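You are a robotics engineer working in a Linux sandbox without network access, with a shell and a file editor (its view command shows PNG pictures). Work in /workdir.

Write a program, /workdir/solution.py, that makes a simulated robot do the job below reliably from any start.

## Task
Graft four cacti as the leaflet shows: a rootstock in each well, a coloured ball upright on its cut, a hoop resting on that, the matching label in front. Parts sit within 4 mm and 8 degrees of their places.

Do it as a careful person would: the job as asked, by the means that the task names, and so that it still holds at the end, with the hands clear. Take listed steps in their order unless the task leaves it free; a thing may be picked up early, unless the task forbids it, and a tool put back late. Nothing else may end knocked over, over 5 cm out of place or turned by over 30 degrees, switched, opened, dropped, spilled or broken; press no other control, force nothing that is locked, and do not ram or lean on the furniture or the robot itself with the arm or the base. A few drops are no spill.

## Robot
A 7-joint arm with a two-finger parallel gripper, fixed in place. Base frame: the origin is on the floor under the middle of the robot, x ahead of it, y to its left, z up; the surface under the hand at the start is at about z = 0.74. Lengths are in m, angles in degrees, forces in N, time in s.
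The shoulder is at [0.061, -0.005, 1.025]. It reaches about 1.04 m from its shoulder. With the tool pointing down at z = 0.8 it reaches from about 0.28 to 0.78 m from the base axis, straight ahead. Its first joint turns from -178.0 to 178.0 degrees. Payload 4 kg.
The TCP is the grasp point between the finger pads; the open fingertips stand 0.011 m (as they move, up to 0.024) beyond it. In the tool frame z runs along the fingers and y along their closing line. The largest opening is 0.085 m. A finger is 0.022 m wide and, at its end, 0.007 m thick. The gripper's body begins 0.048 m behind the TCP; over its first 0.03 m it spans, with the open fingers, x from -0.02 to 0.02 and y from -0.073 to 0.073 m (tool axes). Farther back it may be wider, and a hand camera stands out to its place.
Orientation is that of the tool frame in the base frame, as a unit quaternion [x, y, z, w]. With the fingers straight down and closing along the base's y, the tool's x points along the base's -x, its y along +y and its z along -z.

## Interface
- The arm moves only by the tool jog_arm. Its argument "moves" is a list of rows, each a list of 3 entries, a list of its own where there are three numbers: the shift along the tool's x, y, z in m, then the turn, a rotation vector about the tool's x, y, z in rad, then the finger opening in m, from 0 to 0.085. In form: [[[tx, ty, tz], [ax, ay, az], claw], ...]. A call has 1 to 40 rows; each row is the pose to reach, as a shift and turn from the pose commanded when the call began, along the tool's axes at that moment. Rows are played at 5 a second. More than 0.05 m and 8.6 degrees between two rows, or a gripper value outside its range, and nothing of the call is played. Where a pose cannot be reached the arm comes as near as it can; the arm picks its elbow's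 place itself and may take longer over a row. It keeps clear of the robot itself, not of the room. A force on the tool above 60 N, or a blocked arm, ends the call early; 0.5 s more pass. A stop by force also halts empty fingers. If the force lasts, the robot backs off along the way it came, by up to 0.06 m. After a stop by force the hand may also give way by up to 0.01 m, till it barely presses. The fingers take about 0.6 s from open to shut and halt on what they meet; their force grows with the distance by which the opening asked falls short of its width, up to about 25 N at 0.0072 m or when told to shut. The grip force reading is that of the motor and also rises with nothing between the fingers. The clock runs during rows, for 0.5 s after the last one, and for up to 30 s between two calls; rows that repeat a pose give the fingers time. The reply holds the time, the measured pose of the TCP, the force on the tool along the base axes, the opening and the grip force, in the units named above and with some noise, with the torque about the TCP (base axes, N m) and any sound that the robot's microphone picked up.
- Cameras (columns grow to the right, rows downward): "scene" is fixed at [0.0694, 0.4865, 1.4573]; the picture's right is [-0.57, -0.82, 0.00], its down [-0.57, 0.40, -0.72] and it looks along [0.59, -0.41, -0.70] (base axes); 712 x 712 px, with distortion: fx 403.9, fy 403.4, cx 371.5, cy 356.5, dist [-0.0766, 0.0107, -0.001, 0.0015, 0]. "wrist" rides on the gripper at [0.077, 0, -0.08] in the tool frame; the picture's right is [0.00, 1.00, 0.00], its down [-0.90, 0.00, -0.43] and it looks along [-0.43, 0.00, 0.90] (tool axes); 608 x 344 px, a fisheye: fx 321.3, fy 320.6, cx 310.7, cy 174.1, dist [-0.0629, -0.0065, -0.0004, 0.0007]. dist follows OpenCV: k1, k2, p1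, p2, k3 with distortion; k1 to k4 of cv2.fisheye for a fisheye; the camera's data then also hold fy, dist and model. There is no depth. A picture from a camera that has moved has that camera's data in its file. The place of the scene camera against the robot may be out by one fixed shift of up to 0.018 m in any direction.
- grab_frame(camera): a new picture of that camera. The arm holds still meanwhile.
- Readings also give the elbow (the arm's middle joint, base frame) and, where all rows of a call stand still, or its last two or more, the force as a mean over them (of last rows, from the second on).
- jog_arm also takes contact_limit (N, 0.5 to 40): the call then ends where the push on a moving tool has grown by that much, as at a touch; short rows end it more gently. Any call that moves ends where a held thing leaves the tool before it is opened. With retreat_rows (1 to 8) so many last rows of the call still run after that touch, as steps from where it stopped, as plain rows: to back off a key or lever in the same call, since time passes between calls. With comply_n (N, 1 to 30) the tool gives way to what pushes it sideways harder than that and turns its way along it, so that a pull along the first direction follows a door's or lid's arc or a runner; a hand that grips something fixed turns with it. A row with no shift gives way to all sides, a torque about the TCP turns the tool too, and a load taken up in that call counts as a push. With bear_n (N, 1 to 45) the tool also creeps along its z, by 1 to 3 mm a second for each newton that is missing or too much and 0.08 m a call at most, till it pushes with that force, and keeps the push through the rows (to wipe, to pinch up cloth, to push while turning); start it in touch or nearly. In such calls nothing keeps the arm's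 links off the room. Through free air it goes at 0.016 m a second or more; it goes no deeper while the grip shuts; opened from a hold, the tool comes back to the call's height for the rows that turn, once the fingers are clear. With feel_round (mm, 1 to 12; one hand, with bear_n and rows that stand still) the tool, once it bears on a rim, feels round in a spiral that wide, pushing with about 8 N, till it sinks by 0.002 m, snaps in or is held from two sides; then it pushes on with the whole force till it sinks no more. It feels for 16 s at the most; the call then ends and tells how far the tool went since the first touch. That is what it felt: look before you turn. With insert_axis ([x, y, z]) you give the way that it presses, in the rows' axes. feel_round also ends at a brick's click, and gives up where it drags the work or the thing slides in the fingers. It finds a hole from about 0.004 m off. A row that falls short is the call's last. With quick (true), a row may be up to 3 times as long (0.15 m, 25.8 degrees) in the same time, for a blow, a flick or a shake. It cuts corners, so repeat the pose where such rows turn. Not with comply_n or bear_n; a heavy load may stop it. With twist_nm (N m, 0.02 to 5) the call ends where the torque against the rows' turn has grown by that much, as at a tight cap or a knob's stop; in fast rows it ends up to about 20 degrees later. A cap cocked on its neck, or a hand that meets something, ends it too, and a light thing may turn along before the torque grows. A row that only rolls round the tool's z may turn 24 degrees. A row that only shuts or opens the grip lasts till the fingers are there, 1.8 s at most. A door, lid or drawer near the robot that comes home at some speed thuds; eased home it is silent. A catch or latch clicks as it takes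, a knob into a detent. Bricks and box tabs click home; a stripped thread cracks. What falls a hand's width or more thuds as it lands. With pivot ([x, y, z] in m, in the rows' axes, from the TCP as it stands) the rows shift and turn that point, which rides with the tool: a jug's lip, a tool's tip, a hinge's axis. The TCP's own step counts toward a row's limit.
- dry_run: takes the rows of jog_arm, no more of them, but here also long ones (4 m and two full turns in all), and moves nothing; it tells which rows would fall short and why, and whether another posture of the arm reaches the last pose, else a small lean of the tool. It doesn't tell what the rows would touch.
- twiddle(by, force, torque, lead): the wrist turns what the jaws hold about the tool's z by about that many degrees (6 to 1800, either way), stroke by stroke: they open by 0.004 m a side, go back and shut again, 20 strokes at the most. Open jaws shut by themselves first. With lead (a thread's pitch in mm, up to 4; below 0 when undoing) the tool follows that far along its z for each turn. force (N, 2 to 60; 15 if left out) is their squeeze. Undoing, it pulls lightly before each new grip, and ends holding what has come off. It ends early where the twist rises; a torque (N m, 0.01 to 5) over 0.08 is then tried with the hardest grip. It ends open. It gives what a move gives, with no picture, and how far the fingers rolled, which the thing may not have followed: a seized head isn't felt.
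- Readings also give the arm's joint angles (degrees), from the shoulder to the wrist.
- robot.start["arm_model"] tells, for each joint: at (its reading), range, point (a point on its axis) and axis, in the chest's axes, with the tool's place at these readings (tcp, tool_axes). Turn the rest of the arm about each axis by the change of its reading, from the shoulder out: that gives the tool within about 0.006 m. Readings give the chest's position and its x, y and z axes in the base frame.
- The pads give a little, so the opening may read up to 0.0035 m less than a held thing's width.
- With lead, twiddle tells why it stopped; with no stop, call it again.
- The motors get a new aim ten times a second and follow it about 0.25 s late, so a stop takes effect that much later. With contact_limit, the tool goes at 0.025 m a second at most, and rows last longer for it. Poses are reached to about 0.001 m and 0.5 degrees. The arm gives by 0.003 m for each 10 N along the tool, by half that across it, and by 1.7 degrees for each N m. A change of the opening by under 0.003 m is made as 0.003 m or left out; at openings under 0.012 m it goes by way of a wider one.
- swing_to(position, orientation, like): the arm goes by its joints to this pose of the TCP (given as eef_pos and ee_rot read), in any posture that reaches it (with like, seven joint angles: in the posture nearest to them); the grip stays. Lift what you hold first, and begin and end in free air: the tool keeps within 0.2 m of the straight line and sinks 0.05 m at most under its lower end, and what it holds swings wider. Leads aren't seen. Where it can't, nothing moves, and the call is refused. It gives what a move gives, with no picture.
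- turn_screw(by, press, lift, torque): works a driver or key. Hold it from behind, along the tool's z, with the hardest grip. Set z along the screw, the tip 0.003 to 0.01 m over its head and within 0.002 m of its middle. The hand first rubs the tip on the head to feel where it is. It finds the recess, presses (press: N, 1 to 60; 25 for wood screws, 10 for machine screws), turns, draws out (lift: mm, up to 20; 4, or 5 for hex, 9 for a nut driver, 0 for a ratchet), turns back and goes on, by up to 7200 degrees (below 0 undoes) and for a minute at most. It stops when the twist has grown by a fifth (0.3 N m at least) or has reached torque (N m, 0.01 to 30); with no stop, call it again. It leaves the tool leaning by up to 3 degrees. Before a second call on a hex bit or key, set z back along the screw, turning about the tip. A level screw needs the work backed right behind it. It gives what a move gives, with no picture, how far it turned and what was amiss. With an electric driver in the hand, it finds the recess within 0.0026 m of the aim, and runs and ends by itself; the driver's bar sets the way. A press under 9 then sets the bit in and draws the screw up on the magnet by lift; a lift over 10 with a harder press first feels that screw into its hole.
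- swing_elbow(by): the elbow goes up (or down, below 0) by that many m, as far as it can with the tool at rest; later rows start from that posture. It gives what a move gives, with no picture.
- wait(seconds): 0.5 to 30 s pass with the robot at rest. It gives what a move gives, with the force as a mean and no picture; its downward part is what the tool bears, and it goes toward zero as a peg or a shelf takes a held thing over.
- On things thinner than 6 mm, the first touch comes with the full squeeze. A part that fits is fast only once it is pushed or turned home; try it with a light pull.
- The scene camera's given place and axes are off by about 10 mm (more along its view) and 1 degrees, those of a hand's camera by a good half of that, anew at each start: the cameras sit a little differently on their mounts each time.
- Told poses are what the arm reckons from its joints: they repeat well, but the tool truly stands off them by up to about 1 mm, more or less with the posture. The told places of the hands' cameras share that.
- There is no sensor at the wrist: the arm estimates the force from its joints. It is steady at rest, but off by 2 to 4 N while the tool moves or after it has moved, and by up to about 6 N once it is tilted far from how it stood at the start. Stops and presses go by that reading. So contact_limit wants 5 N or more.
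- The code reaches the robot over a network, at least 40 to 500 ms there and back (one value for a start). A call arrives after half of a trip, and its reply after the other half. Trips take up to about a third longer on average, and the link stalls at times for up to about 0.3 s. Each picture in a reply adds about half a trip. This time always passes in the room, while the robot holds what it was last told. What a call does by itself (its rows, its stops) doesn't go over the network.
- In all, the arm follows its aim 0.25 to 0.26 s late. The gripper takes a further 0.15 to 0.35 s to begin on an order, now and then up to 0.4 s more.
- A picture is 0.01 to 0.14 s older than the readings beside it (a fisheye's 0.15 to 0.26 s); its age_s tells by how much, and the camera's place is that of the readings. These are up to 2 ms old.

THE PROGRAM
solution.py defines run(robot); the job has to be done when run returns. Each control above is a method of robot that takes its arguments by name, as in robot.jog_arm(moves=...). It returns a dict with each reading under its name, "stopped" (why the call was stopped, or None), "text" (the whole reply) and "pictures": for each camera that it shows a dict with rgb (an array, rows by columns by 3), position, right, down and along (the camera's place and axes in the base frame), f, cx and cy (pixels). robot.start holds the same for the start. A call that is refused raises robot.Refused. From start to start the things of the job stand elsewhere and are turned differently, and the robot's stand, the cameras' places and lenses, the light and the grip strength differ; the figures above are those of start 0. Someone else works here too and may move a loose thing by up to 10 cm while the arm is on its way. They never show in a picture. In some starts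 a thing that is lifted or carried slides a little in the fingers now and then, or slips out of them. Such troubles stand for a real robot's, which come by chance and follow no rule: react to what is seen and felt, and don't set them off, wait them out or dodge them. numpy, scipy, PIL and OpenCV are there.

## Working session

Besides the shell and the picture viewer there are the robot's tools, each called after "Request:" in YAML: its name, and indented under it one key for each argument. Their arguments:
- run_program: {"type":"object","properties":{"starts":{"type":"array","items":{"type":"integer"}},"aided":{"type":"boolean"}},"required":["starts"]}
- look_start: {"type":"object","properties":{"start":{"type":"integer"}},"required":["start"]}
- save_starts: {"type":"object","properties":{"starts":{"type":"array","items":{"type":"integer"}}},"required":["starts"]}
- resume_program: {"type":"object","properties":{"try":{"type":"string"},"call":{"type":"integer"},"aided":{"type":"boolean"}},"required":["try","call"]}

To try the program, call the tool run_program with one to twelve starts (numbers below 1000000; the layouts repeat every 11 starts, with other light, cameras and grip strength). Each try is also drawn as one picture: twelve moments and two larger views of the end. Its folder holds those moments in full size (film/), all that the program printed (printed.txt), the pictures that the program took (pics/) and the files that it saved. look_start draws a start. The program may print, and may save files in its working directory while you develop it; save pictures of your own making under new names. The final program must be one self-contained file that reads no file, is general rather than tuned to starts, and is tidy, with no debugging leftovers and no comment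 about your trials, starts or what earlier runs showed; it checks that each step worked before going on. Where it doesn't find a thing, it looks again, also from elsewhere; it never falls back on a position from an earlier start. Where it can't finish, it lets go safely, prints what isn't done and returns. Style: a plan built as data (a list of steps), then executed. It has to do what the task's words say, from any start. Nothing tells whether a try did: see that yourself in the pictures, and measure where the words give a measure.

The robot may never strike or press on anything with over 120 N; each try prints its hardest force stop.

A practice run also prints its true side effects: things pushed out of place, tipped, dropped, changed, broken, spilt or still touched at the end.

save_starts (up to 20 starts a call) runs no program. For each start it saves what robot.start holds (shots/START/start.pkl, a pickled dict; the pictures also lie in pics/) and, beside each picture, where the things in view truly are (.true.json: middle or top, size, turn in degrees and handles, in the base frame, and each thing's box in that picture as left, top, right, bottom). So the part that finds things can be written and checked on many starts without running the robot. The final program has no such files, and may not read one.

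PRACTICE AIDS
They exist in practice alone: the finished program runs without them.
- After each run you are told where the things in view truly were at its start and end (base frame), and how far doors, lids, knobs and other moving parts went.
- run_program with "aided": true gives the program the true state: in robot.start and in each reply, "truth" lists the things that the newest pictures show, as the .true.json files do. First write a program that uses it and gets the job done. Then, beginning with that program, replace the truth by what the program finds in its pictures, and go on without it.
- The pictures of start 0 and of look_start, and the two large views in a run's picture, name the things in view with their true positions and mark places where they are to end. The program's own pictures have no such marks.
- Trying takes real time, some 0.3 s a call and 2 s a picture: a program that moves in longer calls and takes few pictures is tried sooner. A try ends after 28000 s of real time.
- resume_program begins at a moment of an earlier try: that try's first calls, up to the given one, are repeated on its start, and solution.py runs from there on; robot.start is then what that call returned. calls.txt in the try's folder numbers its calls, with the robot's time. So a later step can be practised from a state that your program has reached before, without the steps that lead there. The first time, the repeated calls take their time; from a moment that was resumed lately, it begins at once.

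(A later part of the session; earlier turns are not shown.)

Request:
run_program:
  starts: [151,152,153,154,155,156]
  aided: true

```text
start 151: the program ran to its end; ended at 1877 s after 783 calls; force stops 0; side effects: none; picture: runs/039_start151/film.png
truly, at the start (base frame, m): potted rootstock middle [0.621, 0.067, 0.785], turned -117.0 degrees; red cactus ball middle [0.484, 0.23, 0.753], turned -127.0 degrees; grafting hoop middle [0.533, -0.427, 0.812], turned -9.0 degrees; red plant label middle [0.437, -0.46, 0.782], turned -99.0 degrees; potted rootstock middle [0.651, 0.166, 0.785], turned -90.0 degrees; yellow cactus ball middle [0.444, 0.078, 0.753], turned 107.0 degrees; grafting hoop middle [0.525, -0.476, 0.812], turned -9.0 degrees; yellow plant label middle [0.421, -0.559, 0.782], turned -99.0 degrees; potted rootstock middle [0.703, -0.006, 0.785], turned -95.0 degrees; pink cactus ball middle [0.579, 0.256, 0.753], turned -122.0 degrees; grafting hoop middle [0.517, -0.525, 0.812], turned -9.0 degrees; pink plant label middle [0.445, -0.411, 0.782], turned -99.0 degrees; potted rootstock middle [0.741, 0.176, 0.785], turned 143.0 degrees; orange cactus ball middle [0.543, 0.1, 0.753], turned -96.0 degrees; grafting hoop middle [0.509, -0.575, 0.812], turned -9.0 degrees; orange plant label middle [0.429, -0.509, 0.782], turned -99.0 degrees
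truly, at the end (base frame, m): potted rootstock middle [0.565, -0.207, 0.795], turned -156.0 degrees; red cactus ball middle [0.589, -0.049, 0.853], turned -166.0 degrees; grafting hoop middle [0.589, -0.049, 0.818], turned -9.0 degrees; red plant label middle [0.523, -0.039, 0.788], turned 81.0 degrees; potted rootstock middle [0.576, -0.127, 0.795], turned -128.0 degrees; yellow cactus ball middle [0.576, -0.128, 0.853], turned 83.0 degrees; grafting hoop middle [0.577, -0.128, 0.818], turned -9.0 degrees; yellow plant label middle [0.511, -0.118, 0.788], turned -99.0 degrees; potted rootstock middle [0.551, -0.285, 0.795], turned -88.0 degrees; pink cactus ball middle [0.564, -0.206, 0.853], turned -171.0 degrees; grafting hoop middle [0.551, -0.285, 0.818], turned 171.0 degrees; pink plant label middle [0.499, -0.196, 0.788], turned -99.0 degrees; potted rootstock middle [0.589, -0.049, 0.795], turned -20.0 degrees; orange cactus ball middle [0.551, -0.285, 0.853], turned -144.0 degrees; grafting hoop middle [0.563, -0.207, 0.818], turned -9.0 degrees; orange plant label middle [0.485, -0.275, 0.788], turned -99.0 degrees
Trouble with the rootstock at well 1: it is no longer there.
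Trouble with the rootstock at well 1: it slipped out of the fingers.
Trouble with the pink ball at well 3: it slipped out of the fingers.
Trouble with the red label at well 1: it slipped out of the fingers.
Trouble with the hoop at well 3: it slipped out of the fingers.
All four cacti are grafted.

start 152: the program ran to its end; ended at 1341 s after 595 calls; force stops 0; side effects: none; picture: runs/039_start152/film.png
truly, at the start (base frame, m): potted rootstock middle [0.765, 0.01, 0.785], turned -131.0 degrees; red cactus ball middle [0.626, 0.108, 0.753], turned -100.0 degrees; grafting hoop middle [0.542, -0.381, 0.812], turned -10.0 degrees; red plant label middle [0.445, -0.412, 0.782], turned -100.0 degrees; potted rootstock middle [0.646, 0.195, 0.785], turned -80.0 degrees; yellow cactus ball middle [0.549, 0.118, 0.753], turned 4.0 degrees; grafting hoop middle [0.533, -0.43, 0.812], turned -10.0 degrees; yellow plant label middle [0.427, -0.51, 0.782], turned -100.0 degrees; potted rootstock middle [0.725, 0.107, 0.785], turned 52.0 degrees; pink cactus ball middle [0.695, 0.331, 0.753], turned -103.0 degrees; grafting hoop middle [0.524, -0.479, 0.812], turned -10.0 degrees; pink plant label middle [0.454, -0.363, 0.782], turned -100.0 degrees; potted rootstock middle [0.854, 0.117, 0.785], turned 62.0 degrees; orange cactus ball middle [0.448, 0.108, 0.753], turned -132.0 degrees; grafting hoop middle [0.515, -0.528, 0.812], turned -10.0 degrees; orange plant label middle [0.436, -0.461, 0.782], turned -100.0 degrees
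truly, at the end (base frame, m): potted rootstock middle [0.563, -0.24, 0.795], turned -176.0 degrees; red cactus ball middle [0.606, -0.005, 0.853], turned -126.0 degrees; grafting hoop middle [0.606, -0.004, 0.818], turned -10.0 degrees; red plant label middle [0.541, 0.008, 0.788], turned -101.0 degrees; potted rootstock middle [0.592, -0.081, 0.795], turned -105.0 degrees; yellow cactus ball middle [0.591, -0.081, 0.853], turned -100.0 degrees; grafting hoop middle [0.592, -0.082, 0.818], turned -10.0 degrees; yellow plant label middle [0.526, -0.07, 0.788], turned -100.0 degrees; potted rootstock middle [0.577, -0.16, 0.795], turned 65.0 degrees; pink cactus ball middle [0.577, -0.161, 0.853], turned -158.0 degrees; grafting hoop middle [0.577, -0.161, 0.818], turned -10.0 degrees; pink plant label middle [0.512, -0.149, 0.788], turned -100.0 degrees; potted rootstock middle [0.607, -0.005, 0.795], turned -117.0 degrees; orange cactus ball middle [0.562, -0.241, 0.853], turned -160.0 degrees; grafting hoop middle [0.563, -0.241, 0.818], turned -10.0 degrees; orange plant label middle [0.497, -0.228, 0.788], turned -100.0 degrees
Trouble with the rootstock at well 4: it slipped out of the fingers.
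Trouble with the rootstock at well 4: it slipped out of the fingers.
Trouble with the rootstock at well 3: it slipped out of the fingers.
Trouble with the rootstock at well 1: it slipped out of the fingers.
Trouble with the yellow ball at well 2: it slipped out of the fingers.
Trouble with the orange ball at well 4: it slipped out of the fingers.
All four cacti are grafted.

start 153: the program ran to its end; ended at 1347 s after 569 calls; force stops 0; side effects: none; picture: runs/039_start153/film.png
truly, at the start (base frame, m): potted rootstock middle [0.615, 0.065, 0.785], turned -97.0 degrees; red cactus ball middle [0.426, 0.084, 0.753], turned -90.0 degrees; grafting hoop middle [0.567, -0.428, 0.812], turned -4.0 degrees; red plant label middle [0.473, -0.469, 0.782], turned -94.0 degrees; potted rootstock middle [0.624, 0.209, 0.785], turned -123.0 degrees; yellow cactus ball middle [0.484, 0.059, 0.753], turned -127.0 degrees; grafting hoop middle [0.563, -0.478, 0.812], turned -4.0 degrees; yellow plant label middle [0.466, -0.569, 0.782], turned -94.0 degrees; potted rootstock middle [0.719, 0.008, 0.785], turned 79.0 degrees; pink cactus ball middle [0.638, 0.3, 0.753], turned 145.0 degrees; grafting hoop middle [0.559, -0.527, 0.812], turned -4.0 degrees; pink plant label middle [0.477, -0.419, 0.782], turned -94.0 degrees; potted rootstock middle [0.704, 0.138, 0.785], turned -86.0 degrees; orange cactus ball middle [0.623, 0.128, 0.753], turned -125.0 degrees; grafting hoop middle [0.555, -0.577, 0.812], turned -4.0 degrees; orange plant label middle [0.47, -0.519, 0.782], turned -94.0 degrees
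truly, at the end (base frame, m): potted rootstock middle [0.579, -0.205, 0.795], turned -131.0 degrees; red cactus ball middle [0.59, -0.047, 0.853], turned 71.0 degrees; grafting hoop middle [0.591, -0.047, 0.818], turned -4.0 degrees; red plant label middle [0.525, -0.042, 0.788], turned -94.0 degrees; potted rootstock middle [0.59, -0.046, 0.795], turned -143.0 degrees; yellow cactus ball middle [0.584, -0.127, 0.853], turned -146.0 degrees; grafting hoop middle [0.585, -0.126, 0.818], turned -4.0 degrees; yellow plant label middle [0.518, -0.121, 0.788], turned -95.0 degrees; potted rootstock middle [0.573, -0.285, 0.795], turned 45.0 degrees; pink cactus ball middle [0.579, -0.206, 0.853], turned 96.0 degrees; grafting hoop middle [0.579, -0.206, 0.818], turned -4.0 degrees; pink plant label middle [0.512, -0.201, 0.788], turned -94.0 degrees; potted rootstock middle [0.585, -0.126, 0.795], turned -101.0 degrees; orange cactus ball middle [0.572, -0.286, 0.853], turned -159.0 degrees; grafting hoop middle [0.573, -0.285, 0.818], turned -4.0 degrees; orange plant label middle [0.506, -0.281, 0.788], turned -94.0 degrees
Trouble with the rootstock at well 2: it slipped out of the fingers.
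Trouble with the red ball at well 1: it slipped out of the fingers.
All four cacti are grafted.

start 154: the program ran to its end; ended at 2774 s after 1180 calls; force stops 0; side effects: none; picture: runs/039_start154/film.png
truly, at the start (base frame, m): potted rootstock middle [0.776, -0.052, 0.785], turned -69.0 degrees; red cactus ball middle [0.553, 0.107, 0.753], turned -122.0 degrees; grafting hoop middle [0.553, -0.415, 0.812], turned -13.0 degrees; red plant label middle [0.455, -0.442, 0.782], turned -103.0 degrees; potted rootstock middle [0.714, 0.206, 0.785], turned -80.0 degrees; yellow cactus ball middle [0.619, 0.06, 0.753], turned -114.0 degrees; grafting hoop middle [0.542, -0.464, 0.812], turned -13.0 degrees; yellow plant label middle [0.432, -0.539, 0.782], turned -103.0 degrees; potted rootstock middle [0.782, 0.088, 0.785], turned -95.0 degrees; pink cactus ball middle [0.577, 0.167, 0.753], turned -79.0 degrees; grafting hoop middle [0.53, -0.513, 0.812], turned -13.0 degrees; pink plant label middle [0.466, -0.393, 0.782], turned -103.0 degrees; potted rootstock middle [0.842, 0.152, 0.785], turned -110.0 degrees; orange cactus ball middle [0.538, 0.05, 0.753], turned -127.0 degrees; grafting hoop middle [0.519, -0.561, 0.812], turned -13.0 degrees; orange plant label middle [0.443, -0.49, 0.782], turned -103.0 degrees
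truly, at the end (base frame, m): potted rootstock middle [0.58, -0.276, 0.795], turned 48.0 degrees; red cactus ball middle [0.635, -0.043, 0.853], turned -135.0 degrees; grafting hoop middle [0.634, -0.042, 0.818], turned -13.0 degrees; red plant label middle [0.571, -0.027, 0.788], turned 77.0 degrees; potted rootstock middle [0.615, -0.119, 0.795], turned -104.0 degrees; yellow cactus ball middle [0.614, -0.12, 0.853], turned 74.0 degrees; grafting hoop middle [0.617, -0.12, 0.818], turned 167.0 degrees; yellow plant label middle [0.552, -0.105, 0.788], turned -103.0 degrees; potted rootstock middle [0.599, -0.198, 0.795], turned -93.0 degrees; pink cactus ball middle [0.598, -0.197, 0.853], turned -123.0 degrees; grafting hoop middle [0.599, -0.198, 0.818], turned -13.0 degrees; pink plant label middle [0.534, -0.182, 0.788], turned -103.0 degrees; potted rootstock middle [0.635, -0.041, 0.795], turned 10.0 degrees; orange cactus ball middle [0.58, -0.275, 0.853], turned 168.0 degrees; grafting hoop middle [0.58, -0.276, 0.818], turned -13.0 degrees; orange plant label middle [0.515, -0.261, 0.788], turned -103.0 degrees
Trouble with the rootstock at well 4: it slipped out of the fingers.
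Trouble with the rootstock at well 4: it slipped out of the fingers.
Trouble with the rootstock at well 1: it slipped out of the fingers.
Trouble with the rootstock at well 1: it slipped out of the fingers.
Trouble with the rootstock at well 1: it slipped out of the fingers.
Trouble with the orange ball at well 4: it does not come to rest on its seat.
While putting a part away: it slipped out of the fingers.
Trouble with the hoop at well 2: it slipped out of the fingers.
Trouble with the red label at well 1: it slipped out of the fingers.
Trouble with the red label at well 1: it slipped out of the fingers.
Trouble with the red label at well 1: it slipped out of the fingers.
Trouble with the red label at well 1: it slipped out of the fingers.
All four cacti are grafted.

start 155: the program ran to its end; ended at 1804 s after 761 calls; force stops 0; side effects: none; picture: runs/039_start155/film.png
truly, at the start (base frame, m): potted rootstock middle [0.683, -0.02, 0.785], turned 15.0 degrees; red cactus ball middle [0.474, 0.1, 0.753], turned -82.0 degrees; grafting hoop middle [0.577, -0.455, 0.812], turned -1.0 degrees; red plant label middle [0.486, -0.501, 0.782], turned -91.0 degrees; potted rootstock middle [0.582, 0.05, 0.785], turned -82.0 degrees; yellow cactus ball middle [0.414, -0.012, 0.753], turned -102.0 degrees; grafting hoop middle [0.576, -0.504, 0.812], turned -1.0 degrees; yellow plant label middle [0.484, -0.601, 0.782], turned -91.0 degrees; potted rootstock middle [0.772, 0.04, 0.785], turned -104.0 degrees; pink cactus ball middle [0.56, 0.2, 0.753], turned 105.0 degrees; grafting hoop middle [0.575, -0.554, 0.812], turned -1.0 degrees; pink plant label middle [0.487, -0.451, 0.782], turned -91.0 degrees; potted rootstock middle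 [0.69, 0.11, 0.785], turned -77.0 degrees; orange cactus ball middle [0.587, 0.127, 0.753], turned -53.0 degrees; grafting hoop middle [0.574, -0.604, 0.812], turned -1.0 degrees; orange plant label middle [0.485, -0.551, 0.782], turned -91.0 degrees
truly, at the end (base frame, m): potted rootstock middle [0.576, -0.312, 0.795], turned 14.0 degrees; red cactus ball middle [0.581, -0.073, 0.853], turned -121.0 degrees; grafting hoop middle [0.581, -0.073, 0.818], turned -2.0 degrees; red plant label middle [0.515, -0.071, 0.788], turned -91.0 degrees; potted rootstock middle [0.577, -0.233, 0.795], turned -114.0 degrees; yellow cactus ball middle [0.579, -0.153, 0.853], turned -119.0 degrees; grafting hoop middle [0.579, -0.153, 0.818], turned -2.0 degrees; yellow plant label middle [0.514, -0.152, 0.788], turned -91.0 degrees; potted rootstock middle [0.579, -0.152, 0.795], turned -127.0 degrees; pink cactus ball middle [0.577, -0.232, 0.853], turned 58.0 degrees; grafting hoop middle [0.577, -0.233, 0.818], turned -2.0 degrees; pink plant label middle [0.511, -0.231, 0.788], turned -91.0 degrees; potted rootstock middle [0.581, -0.071, 0.795], turned -62.0 degrees; orange cactus ball middle [0.575, -0.313, 0.853], turned -99.0 degrees; grafting hoop middle [0.576, -0.312, 0.818], turned -2.0 degrees; orange plant label middle [0.509, -0.311, 0.788], turned -91.0 degrees
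Trouble with the rootstock at well 2: it slipped out of the fingers.
Trouble with the rootstock at well 1: it slipped out of the fingers.
Trouble with the red ball at well 1: it slipped out of the fingers.
Trouble with the red ball at well 1: it slipped out of the fingers.
Trouble with the red ball at well 1: it slipped out of the fingers.
Trouble with the hoop at well 3: it slipped out of the fingers.
Trouble with the hoop at well 4: it slipped out of the fingers.
Trouble with the red label at well 1: it slipped out of the fingers.
Trouble with the red label at well 1: it slipped out of the fingers.
Trouble with the orange label at well 4: it slipped out of the fingers.
All four cacti are grafted.

start 156: the program ran to its end; ended at 1502 s after 648 calls; force stops 0; side effects: none; picture: runs/039_start156/film.png
truly, at the start (base frame, m): potted rootstock middle [0.632, -0.327, 0.785], turned 116.0 degrees; red cactus ball middle [0.574, -0.196, 0.753], turned 39.0 degrees; grafting hoop middle [0.198, -0.622, 0.812], turned -54.0 degrees; red plant label middle [0.107, -0.577, 0.782], turned -144.0 degrees; potted rootstock middle [0.705, -0.297, 0.785], turned -130.0 degrees; yellow cactus ball middle [0.392, -0.263, 0.753], turned -132.0 degrees; grafting hoop middle [0.158, -0.652, 0.812], turned -54.0 degrees; yellow plant label middle [0.025, -0.636, 0.782], turned -144.0 degrees; potted rootstock middle [0.718, -0.447, 0.785], turned -142.0 degrees; pink cactus ball middle [0.664, -0.202, 0.753], turned -143.0 degrees; grafting hoop middle [0.117, -0.681, 0.812], turned -54.0 degrees; pink plant label middle [0.147, -0.548, 0.782], turned -144.0 degrees; potted rootstock middle [0.773, -0.361, 0.785], turned 113.0 degrees; orange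 cactus ball middle [0.523, -0.262, 0.753], turned -146.0 degrees; grafting hoop middle [0.076, -0.71, 0.812], turned -54.0 degrees; orange plant label middle [0.066, -0.606, 0.782], turned -144.0 degrees
truly, at the end (base frame, m): potted rootstock middle [0.311, -0.535, 0.795], turned 77.0 degrees; red cactus ball middle [0.506, -0.396, 0.853], turned 14.0 degrees; grafting hoop middle [0.505, -0.396, 0.818], turned -54.0 degrees; red plant label middle [0.467, -0.342, 0.788], turned -144.0 degrees; potted rootstock middle [0.441, -0.442, 0.795], turned -154.0 degrees; yellow cactus ball middle [0.44, -0.443, 0.853], turned 171.0 degrees; grafting hoop middle [0.44, -0.442, 0.818], turned -54.0 degrees; yellow plant label middle [0.402, -0.388, 0.788], turned -144.0 degrees; potted rootstock middle [0.377, -0.488, 0.795], turned -132.0 degrees; pink cactus ball middle [0.375, -0.489, 0.853], turned 178.0 degrees; grafting hoop middle [0.376, -0.489, 0.818], turned -54.0 degrees; pink plant label middle [0.337, -0.435, 0.788], turned -144.0 degrees; potted rootstock middle [0.506, -0.395, 0.795], turned 62.0 degrees; orange cactus ball middle [0.31, -0.536, 0.853], turned 174.0 degrees; grafting hoop middle [0.311, -0.536, 0.818], turned -54.0 degrees; orange plant label middle [0.271, -0.481, 0.788], turned -144.0 degrees
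Trouble with the rootstock at well 3: it is no longer there.
Trouble with the rootstock at well 3: it slipped out of the fingers.
Trouble with the yellow ball at well 2: it slipped out of the fingers.
Trouble with the pink label at well 3: it slipped out of the fingers.
All four cacti are grafted.
```

```bash
cd /workdir && python3 dev/judge.py 039; python3 dev/story.py 039_start154 | cut -c1-400 | grep -E "DROP|!|miss|no way|lying|store|open"; grep -c -E "cramped|miss \[" runs/039*/out.txt
```

```text
039_start151 | OK  | root 1.4mm 0° | actus 1.6mm 0° | hoop 2.1mm 0° | plant 2.1mm 0°
039_start152 | OK  | root 1.7mm 0° | actus 1.4mm 0° | hoop 1.6mm 0° | plant 0.5mm 0°
039_start153 | OK  | root 1.1mm 0° | actus 1.1mm 0° | hoop 1.1mm 1° | plant 1.0mm 0°
039_start154 | OK  | root 1.6mm 0° | actus 2.7mm 0° | hoop 1.0mm 0° | plant 1.3mm 1°
039_start155 | OK  | root 1.5mm 0° | actus 0.9mm 0° | hoop 0.9mm 0° | plant 1.5mm 3°
039_start156 | OK  | root 1.8mm 0° | actus 1.0mm 0° | hoop 1.0mm 0° | plant 1.1mm 3°
25 == rootstock at well 4; > rootstock F(140 142 45 13° 0°) P(139 143 52 123° -10°) 0.05 berths P(-0 -119 62 95° -10°) (3,); LEFT; missing rootstock []; ex rootstock F(100 -123 24 -128° 86°) e1 tilt 84
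71 == rootstock at well 4; > rootstock F(100 -123 24 -128° 86°) P(100 -123 35 136° 0°) 0.05 lying P(-190 -201 37 -111° -2°) (); missing rootstock []; ex rootstock F(-189 -198 24 -40° 85°) e2 tilt 84
110 == rootstock at well 4; > rootstock F(-189 -198 24 -40° 85°) P(-186 -191 33 68° -40°) 0.05 store P(-192 -208 53 75° 45°) (); LEFT; missing rootstock []; ex rootstock F(-196 -204 43 -132° 2°) e2 tilt 0
207 == rootstock at well 1; > rootstock F(156 355 45 13° 0°) P(154 353 53 53° 20°) 0.05 berths P(2 122 63 -140° 20°) (0,); DROP rootstock 12 F(69 222 111 -33° 177°); missing rootstock ['red ball at well 1']; ex rootstock F(101 155 24 -156° 86°) e1 tilt 84
243 == rootstock at well 1; > rootstock F(101 155 24 -156° 86°) P(101 154 36 130° 5°) 0.05 lying P(19 281 36 -63° 4°) (); LEFT; missing rootstock ['red ball at well 1']; ex rootstock F(115 135 24 -135° 87°) e1 tilt 84
273 == rootstock at well 1; > rootstock F(115 135 24 -135° 87°) P(115 135 36 131° 0°) 0.05 lying P(20 280 36 -63° -3°) (); missing rootstock []; ex rootstock F(20 281 23 -148° 86°) e1 tilt 84
310 == rootstock at well 1; > rootstock F(20 281 23 -148° 86°) P(17 287 32 116° -40°) 0.05 store P(14 286 53 -50° 46°) (); missing rootstock []; ex rootstock F(21 280 43 20° 1°) e2 tilt 0
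349 == rootstock at well 1; > rootstock F(21 280 45 20° 0°) P(21 280 50 113° 0°) 0.05 berths P(-0 120 60 94° -0°) (0,); DROP rootstock 2 F(12 210 108 -75° 180°); missing rootstock []; ex rootstock F(35 271 43 87° 1°) e2 tilt 0
472 == orange ball at well 4; > orange ball F(-115 187 11 13° 0°) P(-115 187 26 113° 0°) 0.03 berths P(0 -120 126 70° -0°) (3,); !it does not come to rest on its seat; LEFT; missing orange ball []; ex orange ball F(-196 217 12 -13° 1°) e1 tilt 0
573 == hoop at well 2; > hoop F(5 -311 134 0° 0°) P(-21 -311 141 0° 10°) 0.016 berths P(-27 40 147 0° 10°) (1,); DROP hoop 3 F(-21 -311 199 -180° 170°); missing hoop []; ex hoop F(-11 -335 35 -170° 179°)
601 == hoop at well 2; > hoop F(-11 -335 35 -170° 179°) P(29 -319 97 77° -55°) 0.004 lying P(-157 -212 49 69° 34°) (); missing hoop []; ex hoop F(-167 -143 12 -23° 88°) e1 tilt 90
638 == hoop at well 2; > hoop F(-167 -143 12 -23° 88°) P(-186 -188 19 -113° 40°) 0.08 store P(5 -302 86 94° -48°) (1,); untilted
661 == hoop at well 2; > hoop F(5 -311 134 0° 0°) P(-21 -311 141 0° 10°) 0.016 berths P(-27 40 147 0° 10°) (1,); miss
738 == red label at well 1; > red label F(-85 -310 62 0° 0°) P(-85 -290 77 -90° 19°) 0.002 berths P(-66 140 83 -90° 19°) (0,); DROP red label 14 F(-145 -29 121 90° 161°); missing red label []; ex red label F(-146 7 1 -74° 90°) e0 tilt 90
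775 == yellow label at well 2; > red label F(-146 7 1 -74° 90°) P(-109 18 27 17° 15°) 0.012 lying P(-189 -19 27 -87° 15°) (); missing red label []; ex red label F(-191 20 1 -176° 90°) e0 tilt 90
815 == yellow label at well 2; no way red label F(-191 20 1 -176° 90°) 71; no way red label F(-191 20 1 -176° 90°) 74; > yellow label F(-85 -410 62 0° 0°) P(-85 -390 77 -90° 19°) 0.002 berths P(-66 60 83 -90° 19°) (1,)
838 == pink label at well 3; > red label F(-191 20 1 -176° 90°) P(-191 31 24 92° -50°) 0.034 store P(-107 -410 73 0° 40°) (3,); untilted
860 == red label at well 1; > red label F(-85 -410 62 0° 0°) P(-85 -390 77 -90° 19°) 0.002 berths P(-66 140 83 -90° 19°) (0,); DROP red label 9 F(-145 -248 121 90° 161°); missing red label []; ex red label F(-144 -296 52 -180° 1°) e1 tilt 0
895 == red label at well 1; > red label F(-145 -295 52 0° 0°) P(-145 -275 67 -90° 19°) 0.002 berths P(-66 140 83 -90° 19°) (0,); DROP red label 23 F(-89 140 127 90° 161°); missing red label []; ex red label F(-97 194 1 -24° 90°) e1 tilt 90
937 == pink label at well 3; > red label F(-97 194 1 -24° 90°) P(-115 168 27 54° 15°) 0.012 lying P(-184 189 27 118° 15°) (); missing red label []; ex red label F(-199 218 1 -155° 90°) e0 tilt 90
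979 == pink label at well 3; > red label F(-199 218 1 -155° 90°) P(-204 227 24 117° -50°) 0.034 store P(-107 -410 73 0° 40°) (3,); untilted
1050 == red label at well 1; > red label F(-85 -410 62 0° 0°) P(-85 -390 77 -90° 19°) 0.002 berths P(-66 140 83 -90° 19°) (0,); LEFT; missing red label []; ex red label F(-188 -413 1 -70° 90°) e0 tilt 90
1087 == red label at well 1; > red label F(-188 -413 1 -70° 90°) P(-160 -413 26 1° 40°) 0.012 lying P(-193 -208 26 -111° 40°) (); untilted; missing red label []; ex red label F(-183 -182 1 161° 90°) e1 tilt 90
1127 == red label at well 1; > red label F(-183 -182 1 161° 90°) P(-180 -172 24 70° -50°) 0.034 store P(-107 -410 73 0° 40°) (3,); untilted; miss
runs/039_start151/out.txt:0
runs/039_start152/out.txt:0
runs/039_start153/out.txt:0
runs/039_start154/out.txt:0
runs/039_start155/out.txt:0
runs/039_start156/out.txt:0
```

```bash
cd /workdir && python3 dev/final.py; wc solution.py; ls
```

```text
2012 lines; longest 112 ; over 110: [1672]
[]
 2012 10727 92121 solution.py
bak
dev
pics
runs
shots
solution.py
src
start0
v
```

```bash
cd /workdir && sed -n 1,520p solution.py
```

```text
"""Graft a row of four cacti: rootstocks, balls, hoops and labels, in the leaflet's order.

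Lengths are in m and angles in degrees. The frames of the block and the rack have
x towards the back of the table, y to the left along the row and z as in the base frame.
"""
from collections import Counter
from contextlib import suppress
from copy import copy
from dataclasses import dataclass, replace
from functools import cached_property, lru_cache, partial
from itertools import chain, product

import cv2
import numpy as np
from scipy import ndimage
from scipy.optimize import least_squares
from scipy.spatial import ConvexHull
from scipy.spatial.transform import Rotation

ORDER = ("red", "yellow", "pink", "orange")  # the leaflet's row, from left to right
UP = np.array([0.0, 0.0, 1.0])
TABLE = 0.74
LEG_X = 0.038
LEGS = (-LEG_X, LEG_X)
LEG_RADIUS = 0.002


class Trouble(Exception):
    """A step did not go as it should."""


class OutOfReach(Trouble):
    """The arm fell short of a pose."""


# ---------------------------------------------------------------- geometry

def rotation(vector):
    return cv2.Rodrigues(np.radians(np.array(vector, float)))[0]


def turn(axis, angle):
    return rotation([angle * (axis == name) for name in "xyz"])


def at_height(point, z):
    return np.array([point[0], point[1], z])


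def unit(vectors):
    return vectors / (np.linalg.norm(vectors, axis=-1, keepdims=True) + 1e-12)


def azimuth(vector):
    return np.degrees(np.arctan2(vector[1], vector[0]))


def wrapped(angle):
    return (angle + 180) % 360 - 180


def apart(a, b):
    """The level distance between two places."""
    return np.linalg.norm((a - b)[:2])


def peak_offset(before, peak, after):
    """Where the parabola through three neighbouring values has its top."""
    return np.clip(0.5 * (before - after) / np.minimum(before - 2 * peak + after, -1e-9), -1, 1)


@dataclass(frozen=True)
class Frame:
    """Where something is, and how it is turned."""
    place: np.ndarray
    axes: np.ndarray

    @staticmethod
    def upright(x, y, yaw=0.0, z=0.0):
        return Frame(np.array([x, y, z], float), turn("z", yaw))

    @property
    def yaw(self):
        return azimuth(self.axes[:, 0])

    @property
    def lean(self):
        return np.degrees(np.arccos(np.clip(self.axes[2, 2], -1, 1)))

    @property
    def turning(self):
        return Rotation.from_matrix(self.axes).as_rotvec(degrees=True)

    def world(self, local):
        return np.asarray(local, float) @ self.axes.T + self.place

    def local(self, world):
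        return (np.asarray(world, float) - self.place) @ self.axes

    def carrying(self, inner):
        """Where a frame is that is given within this one."""
        return Frame(self.world(inner.place), self.axes @ inner.axes)

    def within(self, outer):
        """This frame as it is given within another."""
        return Frame(outer.local(self.place), outer.axes.T @ self.axes)

    def nudged(self, by, pivot=np.zeros(3)):
        """Shifted along its own axes by the first three numbers, and turned by the other three."""
        axes = rotation(by[3:])
        return self.carrying(Frame(pivot - axes @ pivot + by[:3], axes))


@dataclass(frozen=True)
class Pose:
    """The hand: its camera looks towards `heading`, and its fingers lean that way by `tilt`."""
    place: np.ndarray
    heading: float
    tilt: float = 0.0
    roll: float = 0.0

    @staticmethod
    def of(frame):
        axis = np.cross(frame.axes[:, 2], UP)
        leaning = unit(axis) * (180 - frame.lean)
        heading = azimuth(rotation(-leaning) @ frame.axes[:, 1]) - 90
        roll, nod, _ = leaning @ turn("z", heading)
        return Pose(frame.place, heading, -nod, roll)

    @cached_property
    def axes(self):
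        return turn("z", self.heading) @ rotation([self.roll, -self.tilt, 0]) * [-1, 1, -1]

    @property
    def leaning(self):
        """Tilt and roll as a rotation vector in the base frame."""
        return turn("z", self.heading) @ [self.roll, -self.tilt, 0]

    @property
    def frame(self):
        return Frame(self.place, self.axes)

    def shifted(self, by):
        return replace(self, place=self.place + by)

    def raised_to(self, z):
        return replace(self, place=at_height(self.place, z))

    @staticmethod
    def bringing(tool_point, target, heading, tilt=0.0):
        """The pose that brings a point given in the tool frame to `target`."""
        pose = Pose(np.asarray(target, float), heading, tilt)
        return pose.shifted(-pose.axes @ np.asarray(tool_point, float))


def box(xs, ys, zs):
    return np.array(list(product(xs, ys, zs)))


def rounded(core, radius):
    """Points that lie round a solid's corners by that radius."""
    return np.concatenate(core[:, None] + radius * unit(box(*[(-1, 0, 1)] * 3)))


def lathe(*rings, sides=36):
    """Points round the z axis on rings given as (height, radius)."""
    angles = np.linspace(0, 2 * np.pi, sides, endpoint=False)
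    return np.array([[r * np.cos(a), r * np.sin(a), z] for z, r in rings for a in angles])


def filling(solid, count=60):
    """Points strewn through a convex solid."""
    dice = np.random.default_rng(0)
    first, second = dice.choice(solid, (2, count))
    return first + dice.uniform(0.02, 0.5, (count, 1)) * (second - first)


class Shape:
    """Convex solids, each given by its corners: those that bear a part's colour, and the rest."""
    NEAR = 0.015

    def __init__(self, coloured=(), plain=()):
        self.coloured, self.solids = coloured, (*coloured, *plain)
        self.faces = [np.unique(ConvexHull(s).equations.round(6), axis=0) for s in self.solids]
        self.points = np.concatenate([*self.solids, *map(filling, self.solids)])
        self.low, self.high = self.points.min(0), self.points.max(0)

    def distance(self, points):
        """How near the nearest of the points is, up to NEAR; below 0 inside."""
        near = points[((points > self.low - self.NEAR) & (points < self.high + self.NEAR)).all(1)]
        return min((near @ faces[:, :3].T + faces[:, 3]).max(1).min(initial=self.NEAR)
                   for faces in self.faces)

    def hides(self, points, eye):
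        """For each point: does a solid stand between it and the eye?"""
        hidden = np.zeros(points.shape[:-1], bool)
        for faces in self.faces:
            at_point, at_eye = (p @ faces[:, :3].T + faces[:, 3] + 1e-4 for p in (points, eye))
            crossing = at_point / (at_point - at_eye + 1e-12)
            hidden |= (np.where(at_eye < at_point, crossing, 0).max(-1, initial=0)
                       < np.where(at_eye < at_point, 1, crossing).min(-1, initial=1))
        return hidden


@dataclass(frozen=True, eq=False)
class Thing:
    """A part, a board or the hand at a known place."""
    kind: object
    frame: Frame

    @property
    def stands(self):
        return self.frame.lean < self.kind.most_lean

    @property
    def middle(self):
        return self.frame.world(self.kind.middle)

    @cached_property
    def points(self):
        return self.frame.world(self.kind.shape.points)

    def shifted(self, by):
        return Thing(self.kind, Frame(self.frame.place + by, self.frame.axes))

    def carried_by(self, frame):
        return Thing(self.kind, frame.carrying(self.frame))

    def distance(self, points):
        return self.kind.shape.distance(self.frame.local(points))

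    def gap(self, other):
        """How near another thing is; either may be thin enough to pass between the other's points."""
        gap = self.distance(other.points)
        return min(gap, other.distance(self.points)) if gap < Shape.NEAR else gap


# ---------------------------------------------------------------- cameras

class View:
    """A picture together with the model of the camera that took it."""

    def __init__(self, picture, mount=np.zeros(6), balance=np.ones(3), boards=()):
        self.rgb = np.minimum(np.asarray(picture["rgb"]) * balance, 255).astype(np.float32)
        self.focal = np.array([picture["f"], picture.get("fy", picture["f"])])
        self.middle = np.array([picture["cx"], picture["cy"]])
        self.dist = np.array(picture.get("dist", np.zeros(5)), float)
        self.fisheye = picture.get("model") == "fisheye"
        axes = np.array([picture["right"], picture["down"], picture["along"]], float).T
        self.told = Frame(np.array(picture["position"]), Rotation.from_matrix(axes).as_matrix())
        self.boards, self.masks = boards, {}
        self.correct(mount)

    def correct(self, mount):
        """Allow for the camera's shift and turn on its mount."""
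        camera = self.told.nudged(mount)
        self.place, self.axes = camera.place, camera.axes

    def project(self, points):
        q = (np.asarray(points, float) - self.place) @ self.axes
        k = self.dist
        if self.fisheye:
            r = np.hypot(q[..., 0], q[..., 1]) + 1e-12
            t = np.minimum(np.arctan2(r, q[..., 2]), 1.6)
            flat = q[..., :2] * (t * np.polyval([*k[3::-1], 1], t * t) / r)[..., None]
        else:
            x, y = np.moveaxis(q[..., :2] / np.maximum(q[..., 2:], 1e-3), -1, 0)
            s = x * x + y * y
            gain = np.polyval([k[4], k[1], k[0], 1], s)
            flat = np.stack([x * gain + 2 * k[2] * x * y + k[3] * (s + 2 * x * x),
                             y * gain + 2 * k[3] * x * y + k[2] * (s + 2 * y * y)], -1)
        return flat * self.focal + self.middle

    def sees(self, pixels, margin=2):
        height, width = self.rgb.shape[:2]
        u, v = pixels[..., 0], pixels[..., 1]
        inside = (u > margin) & (u < width - 1 - margin) & (v > margin) & (v < height - 1 - margin)
        if self.fisheye:
            inside &= np.linalg.norm((pixels - self.middle) / self.focal, axis=-1) < 0.93
        return inside

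    def level_map(self, image, xs, ys, z, frame=Frame.upright(0, 0)):
        """An image as it falls on a level plane (rows by ys, columns by xs), and what is seen."""
        grid = np.stack([*np.meshgrid(xs, ys), np.full((len(ys), len(xs)), z)], -1)
        pixels = self.project(frame.world(grid))
        return sample(image, pixels), self.sees(pixels)

    @cached_property
    def tint(self):
        """Each pixel's hue and saturation as the angle and size of a complex number."""
        smooth = blurred(self.rgb, 0.7)
        return smooth @ np.exp(2j * np.pi / 3 * np.arange(3)) / (smooth.max(-1) + 8)

    def painted(self, paint):
        """1 where the picture has the paint's colour, and else 0.

        Glare drives hues away from red and makes colours paler, nearly as pale as the boards.
        """
        if paint not in self.masks:
            glare = np.clip((self.rgb[..., 0] - 225) / 28, 0, 1)
            off = wrapped(np.angle(self.tint, deg=True) * (1 - 0.25 * glare) - paint.hue)
            palest = paint.palest * (1 - 0.3 * glare * self.clear_of(self.boards))
            self.masks[paint] = np.float32((abs(off) < paint.spread + 4 * glare)
                                           & (abs(self.tint) > palest))
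        return self.masks[paint]

    def hits(self, mask, points):
        """For each point: does it fall on the mask?"""
        pixels = self.project(points)
        columns, rows = np.moveaxis(np.int32(pixels + 0.5) % mask.shape[::-1], -1, 0)
        return self.sees(pixels) & (mask[rows, columns] > 0)

    def hidden(self, points, things):
        """For each point: is it in or behind a board or one of the things?"""
        return np.any([thing.kind.shape.hides(thing.frame.local(points), thing.frame.local(self.place))
                       for thing in (*self.boards, *things)], 0)

    def clear_of(self, things):
        """0 where the things and their fringes show, and else 1."""
        mask = np.ones(self.rgb.shape[:2], np.float32)
        for thing in things:
            for solid in thing.kind.shape.solids:
                pixels = np.int32(self.project(thing.frame.world(solid)) + 0.5)
                cv2.fillConvexPoly(mask, cv2.convexHull(pixels), 0)
        return cv2.erode(mask, np.ones((7, 7)))


def blurred(image, pixels):
    return cv2.GaussianBlur(image, (0, 0), pixels)


def sample(image, pixels):
    pixels = pixels.astype(np.float32)
    return cv2.remap(image, pixels[..., 0], pixels[..., 1], cv2.INTER_LINEAR,
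                     borderMode=cv2.BORDER_REPLICATE)


# ---------------------------------------------------------------- the block and the rack

WOOD_COLOUR = np.array([1.28, 1.0, 0.69])


class Board:
    """A wooden board with a row of four places, each with a slot and two holes."""
    CHAMFER, HOLE, SLOT = 0.0015, (0.0027, 0.0027), (0.0015, 0.0065)

    def __init__(self, top, pitch, slot_x, half_length):
        self.top, self.slot_x, self.half_length = top, slot_x, half_length
        self.row = pitch * np.array([1.5, 0.5, -0.5, -1.5])
        self.marks = [(np.array([x, y, top - self.CHAMFER]), size) for y in self.row
                      for x, size in ((slot_x, self.SLOT), (-LEG_X, self.HOLE), (LEG_X, self.HOLE))]
        xs, ends = np.array([slot_x - 0.014, 0.055]), np.array([-1, 1])
        brackets = box(xs.mean() + 0.012 * ends, (half_length + 0.022) * ends, (TABLE, TABLE + 0.004))
        self.shape = Shape(plain=(box(xs, half_length * ends, (TABLE - 0.02, top)), brackets))


BLOCK = Board(top=0.776, pitch=0.08, slot_x=-0.066, half_length=0.165)
RACK = Board(top=0.770, pitch=0.05, slot_x=-0.090, half_length=0.100)


def is_wood(rgb):
    red, green, blue = np.moveaxis(rgb, -1, 0)
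    return (red > green) & (green > 1.15 * blue) & (green > 0.55 * red) & (red > 40)


def spot_block(view):
    """A rough frame of the block from its row of four dark wells, or None."""
    cell = 0.003
    xs, ys = np.arange(-0.3, 1.1, cell), np.arange(-1.0, 1.0, cell)
    rgb, seen = view.level_map(view.rgb, xs, ys, BLOCK.top)
    light = blurred(np.log(rgb[..., 0] + rgb[..., 1] + 10), 1.0)

    def beside(image, distance, angle):
        dx, dy = distance / cell * turn("z", angle)[:2, 0]
        return cv2.warpAffine(image, np.float32([[1, 0, -dx], [0, 1, -dy]]), image.shape[::-1])

    rims = np.sort([beside(light, 0.031, a) - beside(light, 0.016, a) for a in range(0, 360, 30)], 0)
    wood = cv2.blur(is_wood(rgb).astype(np.float32), (21, 21))
    well = (np.clip(rims[:6].mean(0), 0, 0.4) * seen * wood).astype(np.float32)
    best, found = 0.4, None
    for yaw in range(-90, 90, 2):
        row = np.array([beside(well, y, yaw + 90) for y in BLOCK.row])
        score = blurred(row.min(0) + row.mean(0), 1.0)
        j, i = np.unravel_index(score.argmax(), score.shape)
        if score[j, i] > best:
            faces_robot = turn("z", yaw)[:2, 0] @ [xs[i], ys[j]] > 0
            best, found = score[j, i], Frame.upright(xs[i], ys[j], yaw if faces_robot else yaw + 180)
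    return found


def find_mark(view, frame, mark, slack):
    """The pixel of a dark hole or slot in clear wood within `slack` of its place, or None."""
    point, (half_x, half_y) = mark
    if unit(view.place - frame.world(point))[2] < 0.7:
        return None
    cell = 0.00025
    nx, ny, reach = (int(length / cell) for length in (half_x + 0.003, half_y + 0.003, slack))
    gx, gy = np.meshgrid(np.arange(-nx, nx + 1) * cell, np.arange(-ny, ny + 1) * cell)
    around = np.linalg.norm([gx / half_x, gy / half_y], 2 if half_x == half_y else np.inf, 0) > 1
    pattern = blurred(around.astype(np.float32), 2.0)
    rim = (pattern > 0.99).astype(np.float32)
    xs, ys = (at + np.arange(-n - reach, n + reach + 1) * cell for at, n in zip(point, (nx, ny)))
    rgb, seen = view.level_map(view.rgb, xs, ys, point[2], frame)
    match = cv2.matchTemplate(rgb[..., 0] + rgb[..., 1], pattern, cv2.TM_CCOEFF_NORMED)
    clear = cv2.matchTemplate(np.float32(is_wood(rgb) & seen), rim / rim.sum(), cv2.TM_CCORR)
    _, best, _, (i, j) = cv2.minMaxLoc(match)
    if best < 0.75 or clear[j, i] < 0.95 or min(i, j) == 0 or max(i, j) == 2 * reach:
        return None
    dx = (i - reach + peak_offset(*match[j, i - 1:i + 2])) * cell
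    dy = (j - reach + peak_offset(*match[j - 1:j + 2, i])) * cell
    return view.project(frame.world(point + [dx, dy, 0]))


def find_marks(view, board, frame, slack):
    """A board's holes and slots that the view shows: points in its frame, and their pixels."""
    found = [(mark[0], find_mark(view, frame, mark, slack)) for mark in board.marks]
    found = [[*point, *pixel] for point, pixel in found if pixel is not None]
    return np.hsplit(np.reshape(found, (-1, 5)), [3])


def refine_board(view, board, frame, slack=0.005, least=2):
    """A board's frame as this view shows it, or None if it shows too few of its marks."""
    points, pixels = find_marks(view, board, frame, slack)
    if len(points) < least:
        return None

    def misses(v):
        miss = view.project(Frame.upright(*v).world(points)) - pixels
        return np.append(miss, (v[2] - frame.yaw) * 0.01 / slack)

    fit = least_squares(misses, [*frame.place[:2], frame.yaw], x_scale=[1e-3, 1e-3, 1],
                        loss="soft_l1", f_scale=0.7)
    return Frame.upright(*fit.x)


def calibrate(views, block):
    """Fit the hand camera's mount and the block's frame to views from several sides."""
    mount = np.zeros(6)
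    for slack in (0.03, 0.004):
        sightings = [(view, *find_marks(view, BLOCK, block, slack)) for view in views]
        if sum(len(points) >= 4 for _, points, _ in sightings) < 3:
            raise Trouble("the block's holes are not seen well enough to calibrate the camera")

        def misses(v):
            rows = [v[:3] / 0.01, v[3:6] / 1.0]
            for view, points, pixels in sightings:
                view.correct(v[:6])
                rows.append((view.project(Frame.upright(*v[6:]).world(points)) - pixels).ravel())
            return np.concatenate(rows)

        fit = least_squares(misses, [*mount, *block.place[:2], block.yaw], loss="soft_l1",
                            x_scale=[1e-3] * 3 + [1] * 3 + [1e-3, 1e-3, 1])
        mount, block = fit.x[:6], Frame.upright(*fit.x[6:])
        for view in views:
            view.correct(mount)
    if np.median(abs(fit.fun)) > 1.5:
        raise Trouble("the views of the block do not agree")
    return mount, block


def white_balance(views, block):
    """Gains for red, green and blue that give the block's wood its own colour."""
    bare = block.world([[[x, y, BLOCK.top] for x in np.arange(-0.06, 0.04, 0.005)]
                        for y in BLOCK.row[:-1] - 0.04])
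    pixels = [view.project(bare) for view in views]
    colours = np.concatenate([sample(v.rgb, p)[v.sees(p)] for v, p in zip(views, pixels)]) + 1
    darker = colours[colours[:, 1] <= np.median(colours[:, 1])]
    gains = WOOD_COLOUR / np.median(darker / darker[:, 1:2], 0)
    return gains / gains.min()


# ---------------------------------------------------------------- seeing the parts

@dataclass(frozen=True)
class Paint:
    """A colour: its hue, how far that may stray, and its usual and its least saturation."""
    hue: float
    spread: float
    usual: float
    palest: float

    @property
    def tint(self):
        return self.usual * np.exp(1j * np.radians(self.hue))


GROUND = Paint(29, 0, 0.35, 0)
GREEN = Paint(99, 44, 0.4, 0.14)
CLAY = Paint(10, 14, 0.55, 0.3)
BLUE = Paint(211, 25, 0.45, 0.25)
COLOURS = {"red": Paint(2, 10, 0.6, 0.42), "yellow": Paint(46, 10, 0.6, 0.45),
           "pink": Paint(-25, 17, 0.42, 0.24), "orange": Paint(20, 8, 0.6, 0.46)}
ALL_TURNS = Rotation.from_quat(np.random.default_rng(1).normal(size=(6000, 4)))


def patches(view, mask, level, size, block):
    """Places on a level where the mask has a patch of about that size, the fullest first."""
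    cell = 0.002
    under = block.local(view.place)
    xs, ys = (middle + np.arange(-0.34, 0.34, cell) for middle in under[:2])
    painted, seen = view.level_map(mask, xs, ys, level, block)
    kernel = tuple(int(length / cell) | 1 for length in size)
    filled = blurred(cv2.blur(painted * seen, kernel), 3.0)
    peaks = (filled > 0.3) & (filled == cv2.dilate(filled, np.ones((21, 21))))
    rows, columns = np.nonzero(peaks)
    places = []
    for best in np.argsort(-filled[peaks]):
        place = block.world([xs[columns[best]], ys[rows[best]], level])
        if all(apart(place, other) > 0.02 for other in places):
            places.append(place)
    return places[:12]


def silhouette(view, frame, solid, count=60):
    """Points of a convex solid along its outline, and the outward directions in the picture."""
    seen = (frame.world(solid) - view.place) @ view.axes
    flat = seen[:, :2] / np.maximum(seen[:, 2:], 1e-3)
    ring = cv2.convexHull(np.float32(flat), returnPoints=False)[:, 0]
    ring = np.append(ring, ring[0])
    way = np.append(0, np.cumsum(np.linalg.norm(np.diff(flat[ring], axis=0), axis=1)))
```

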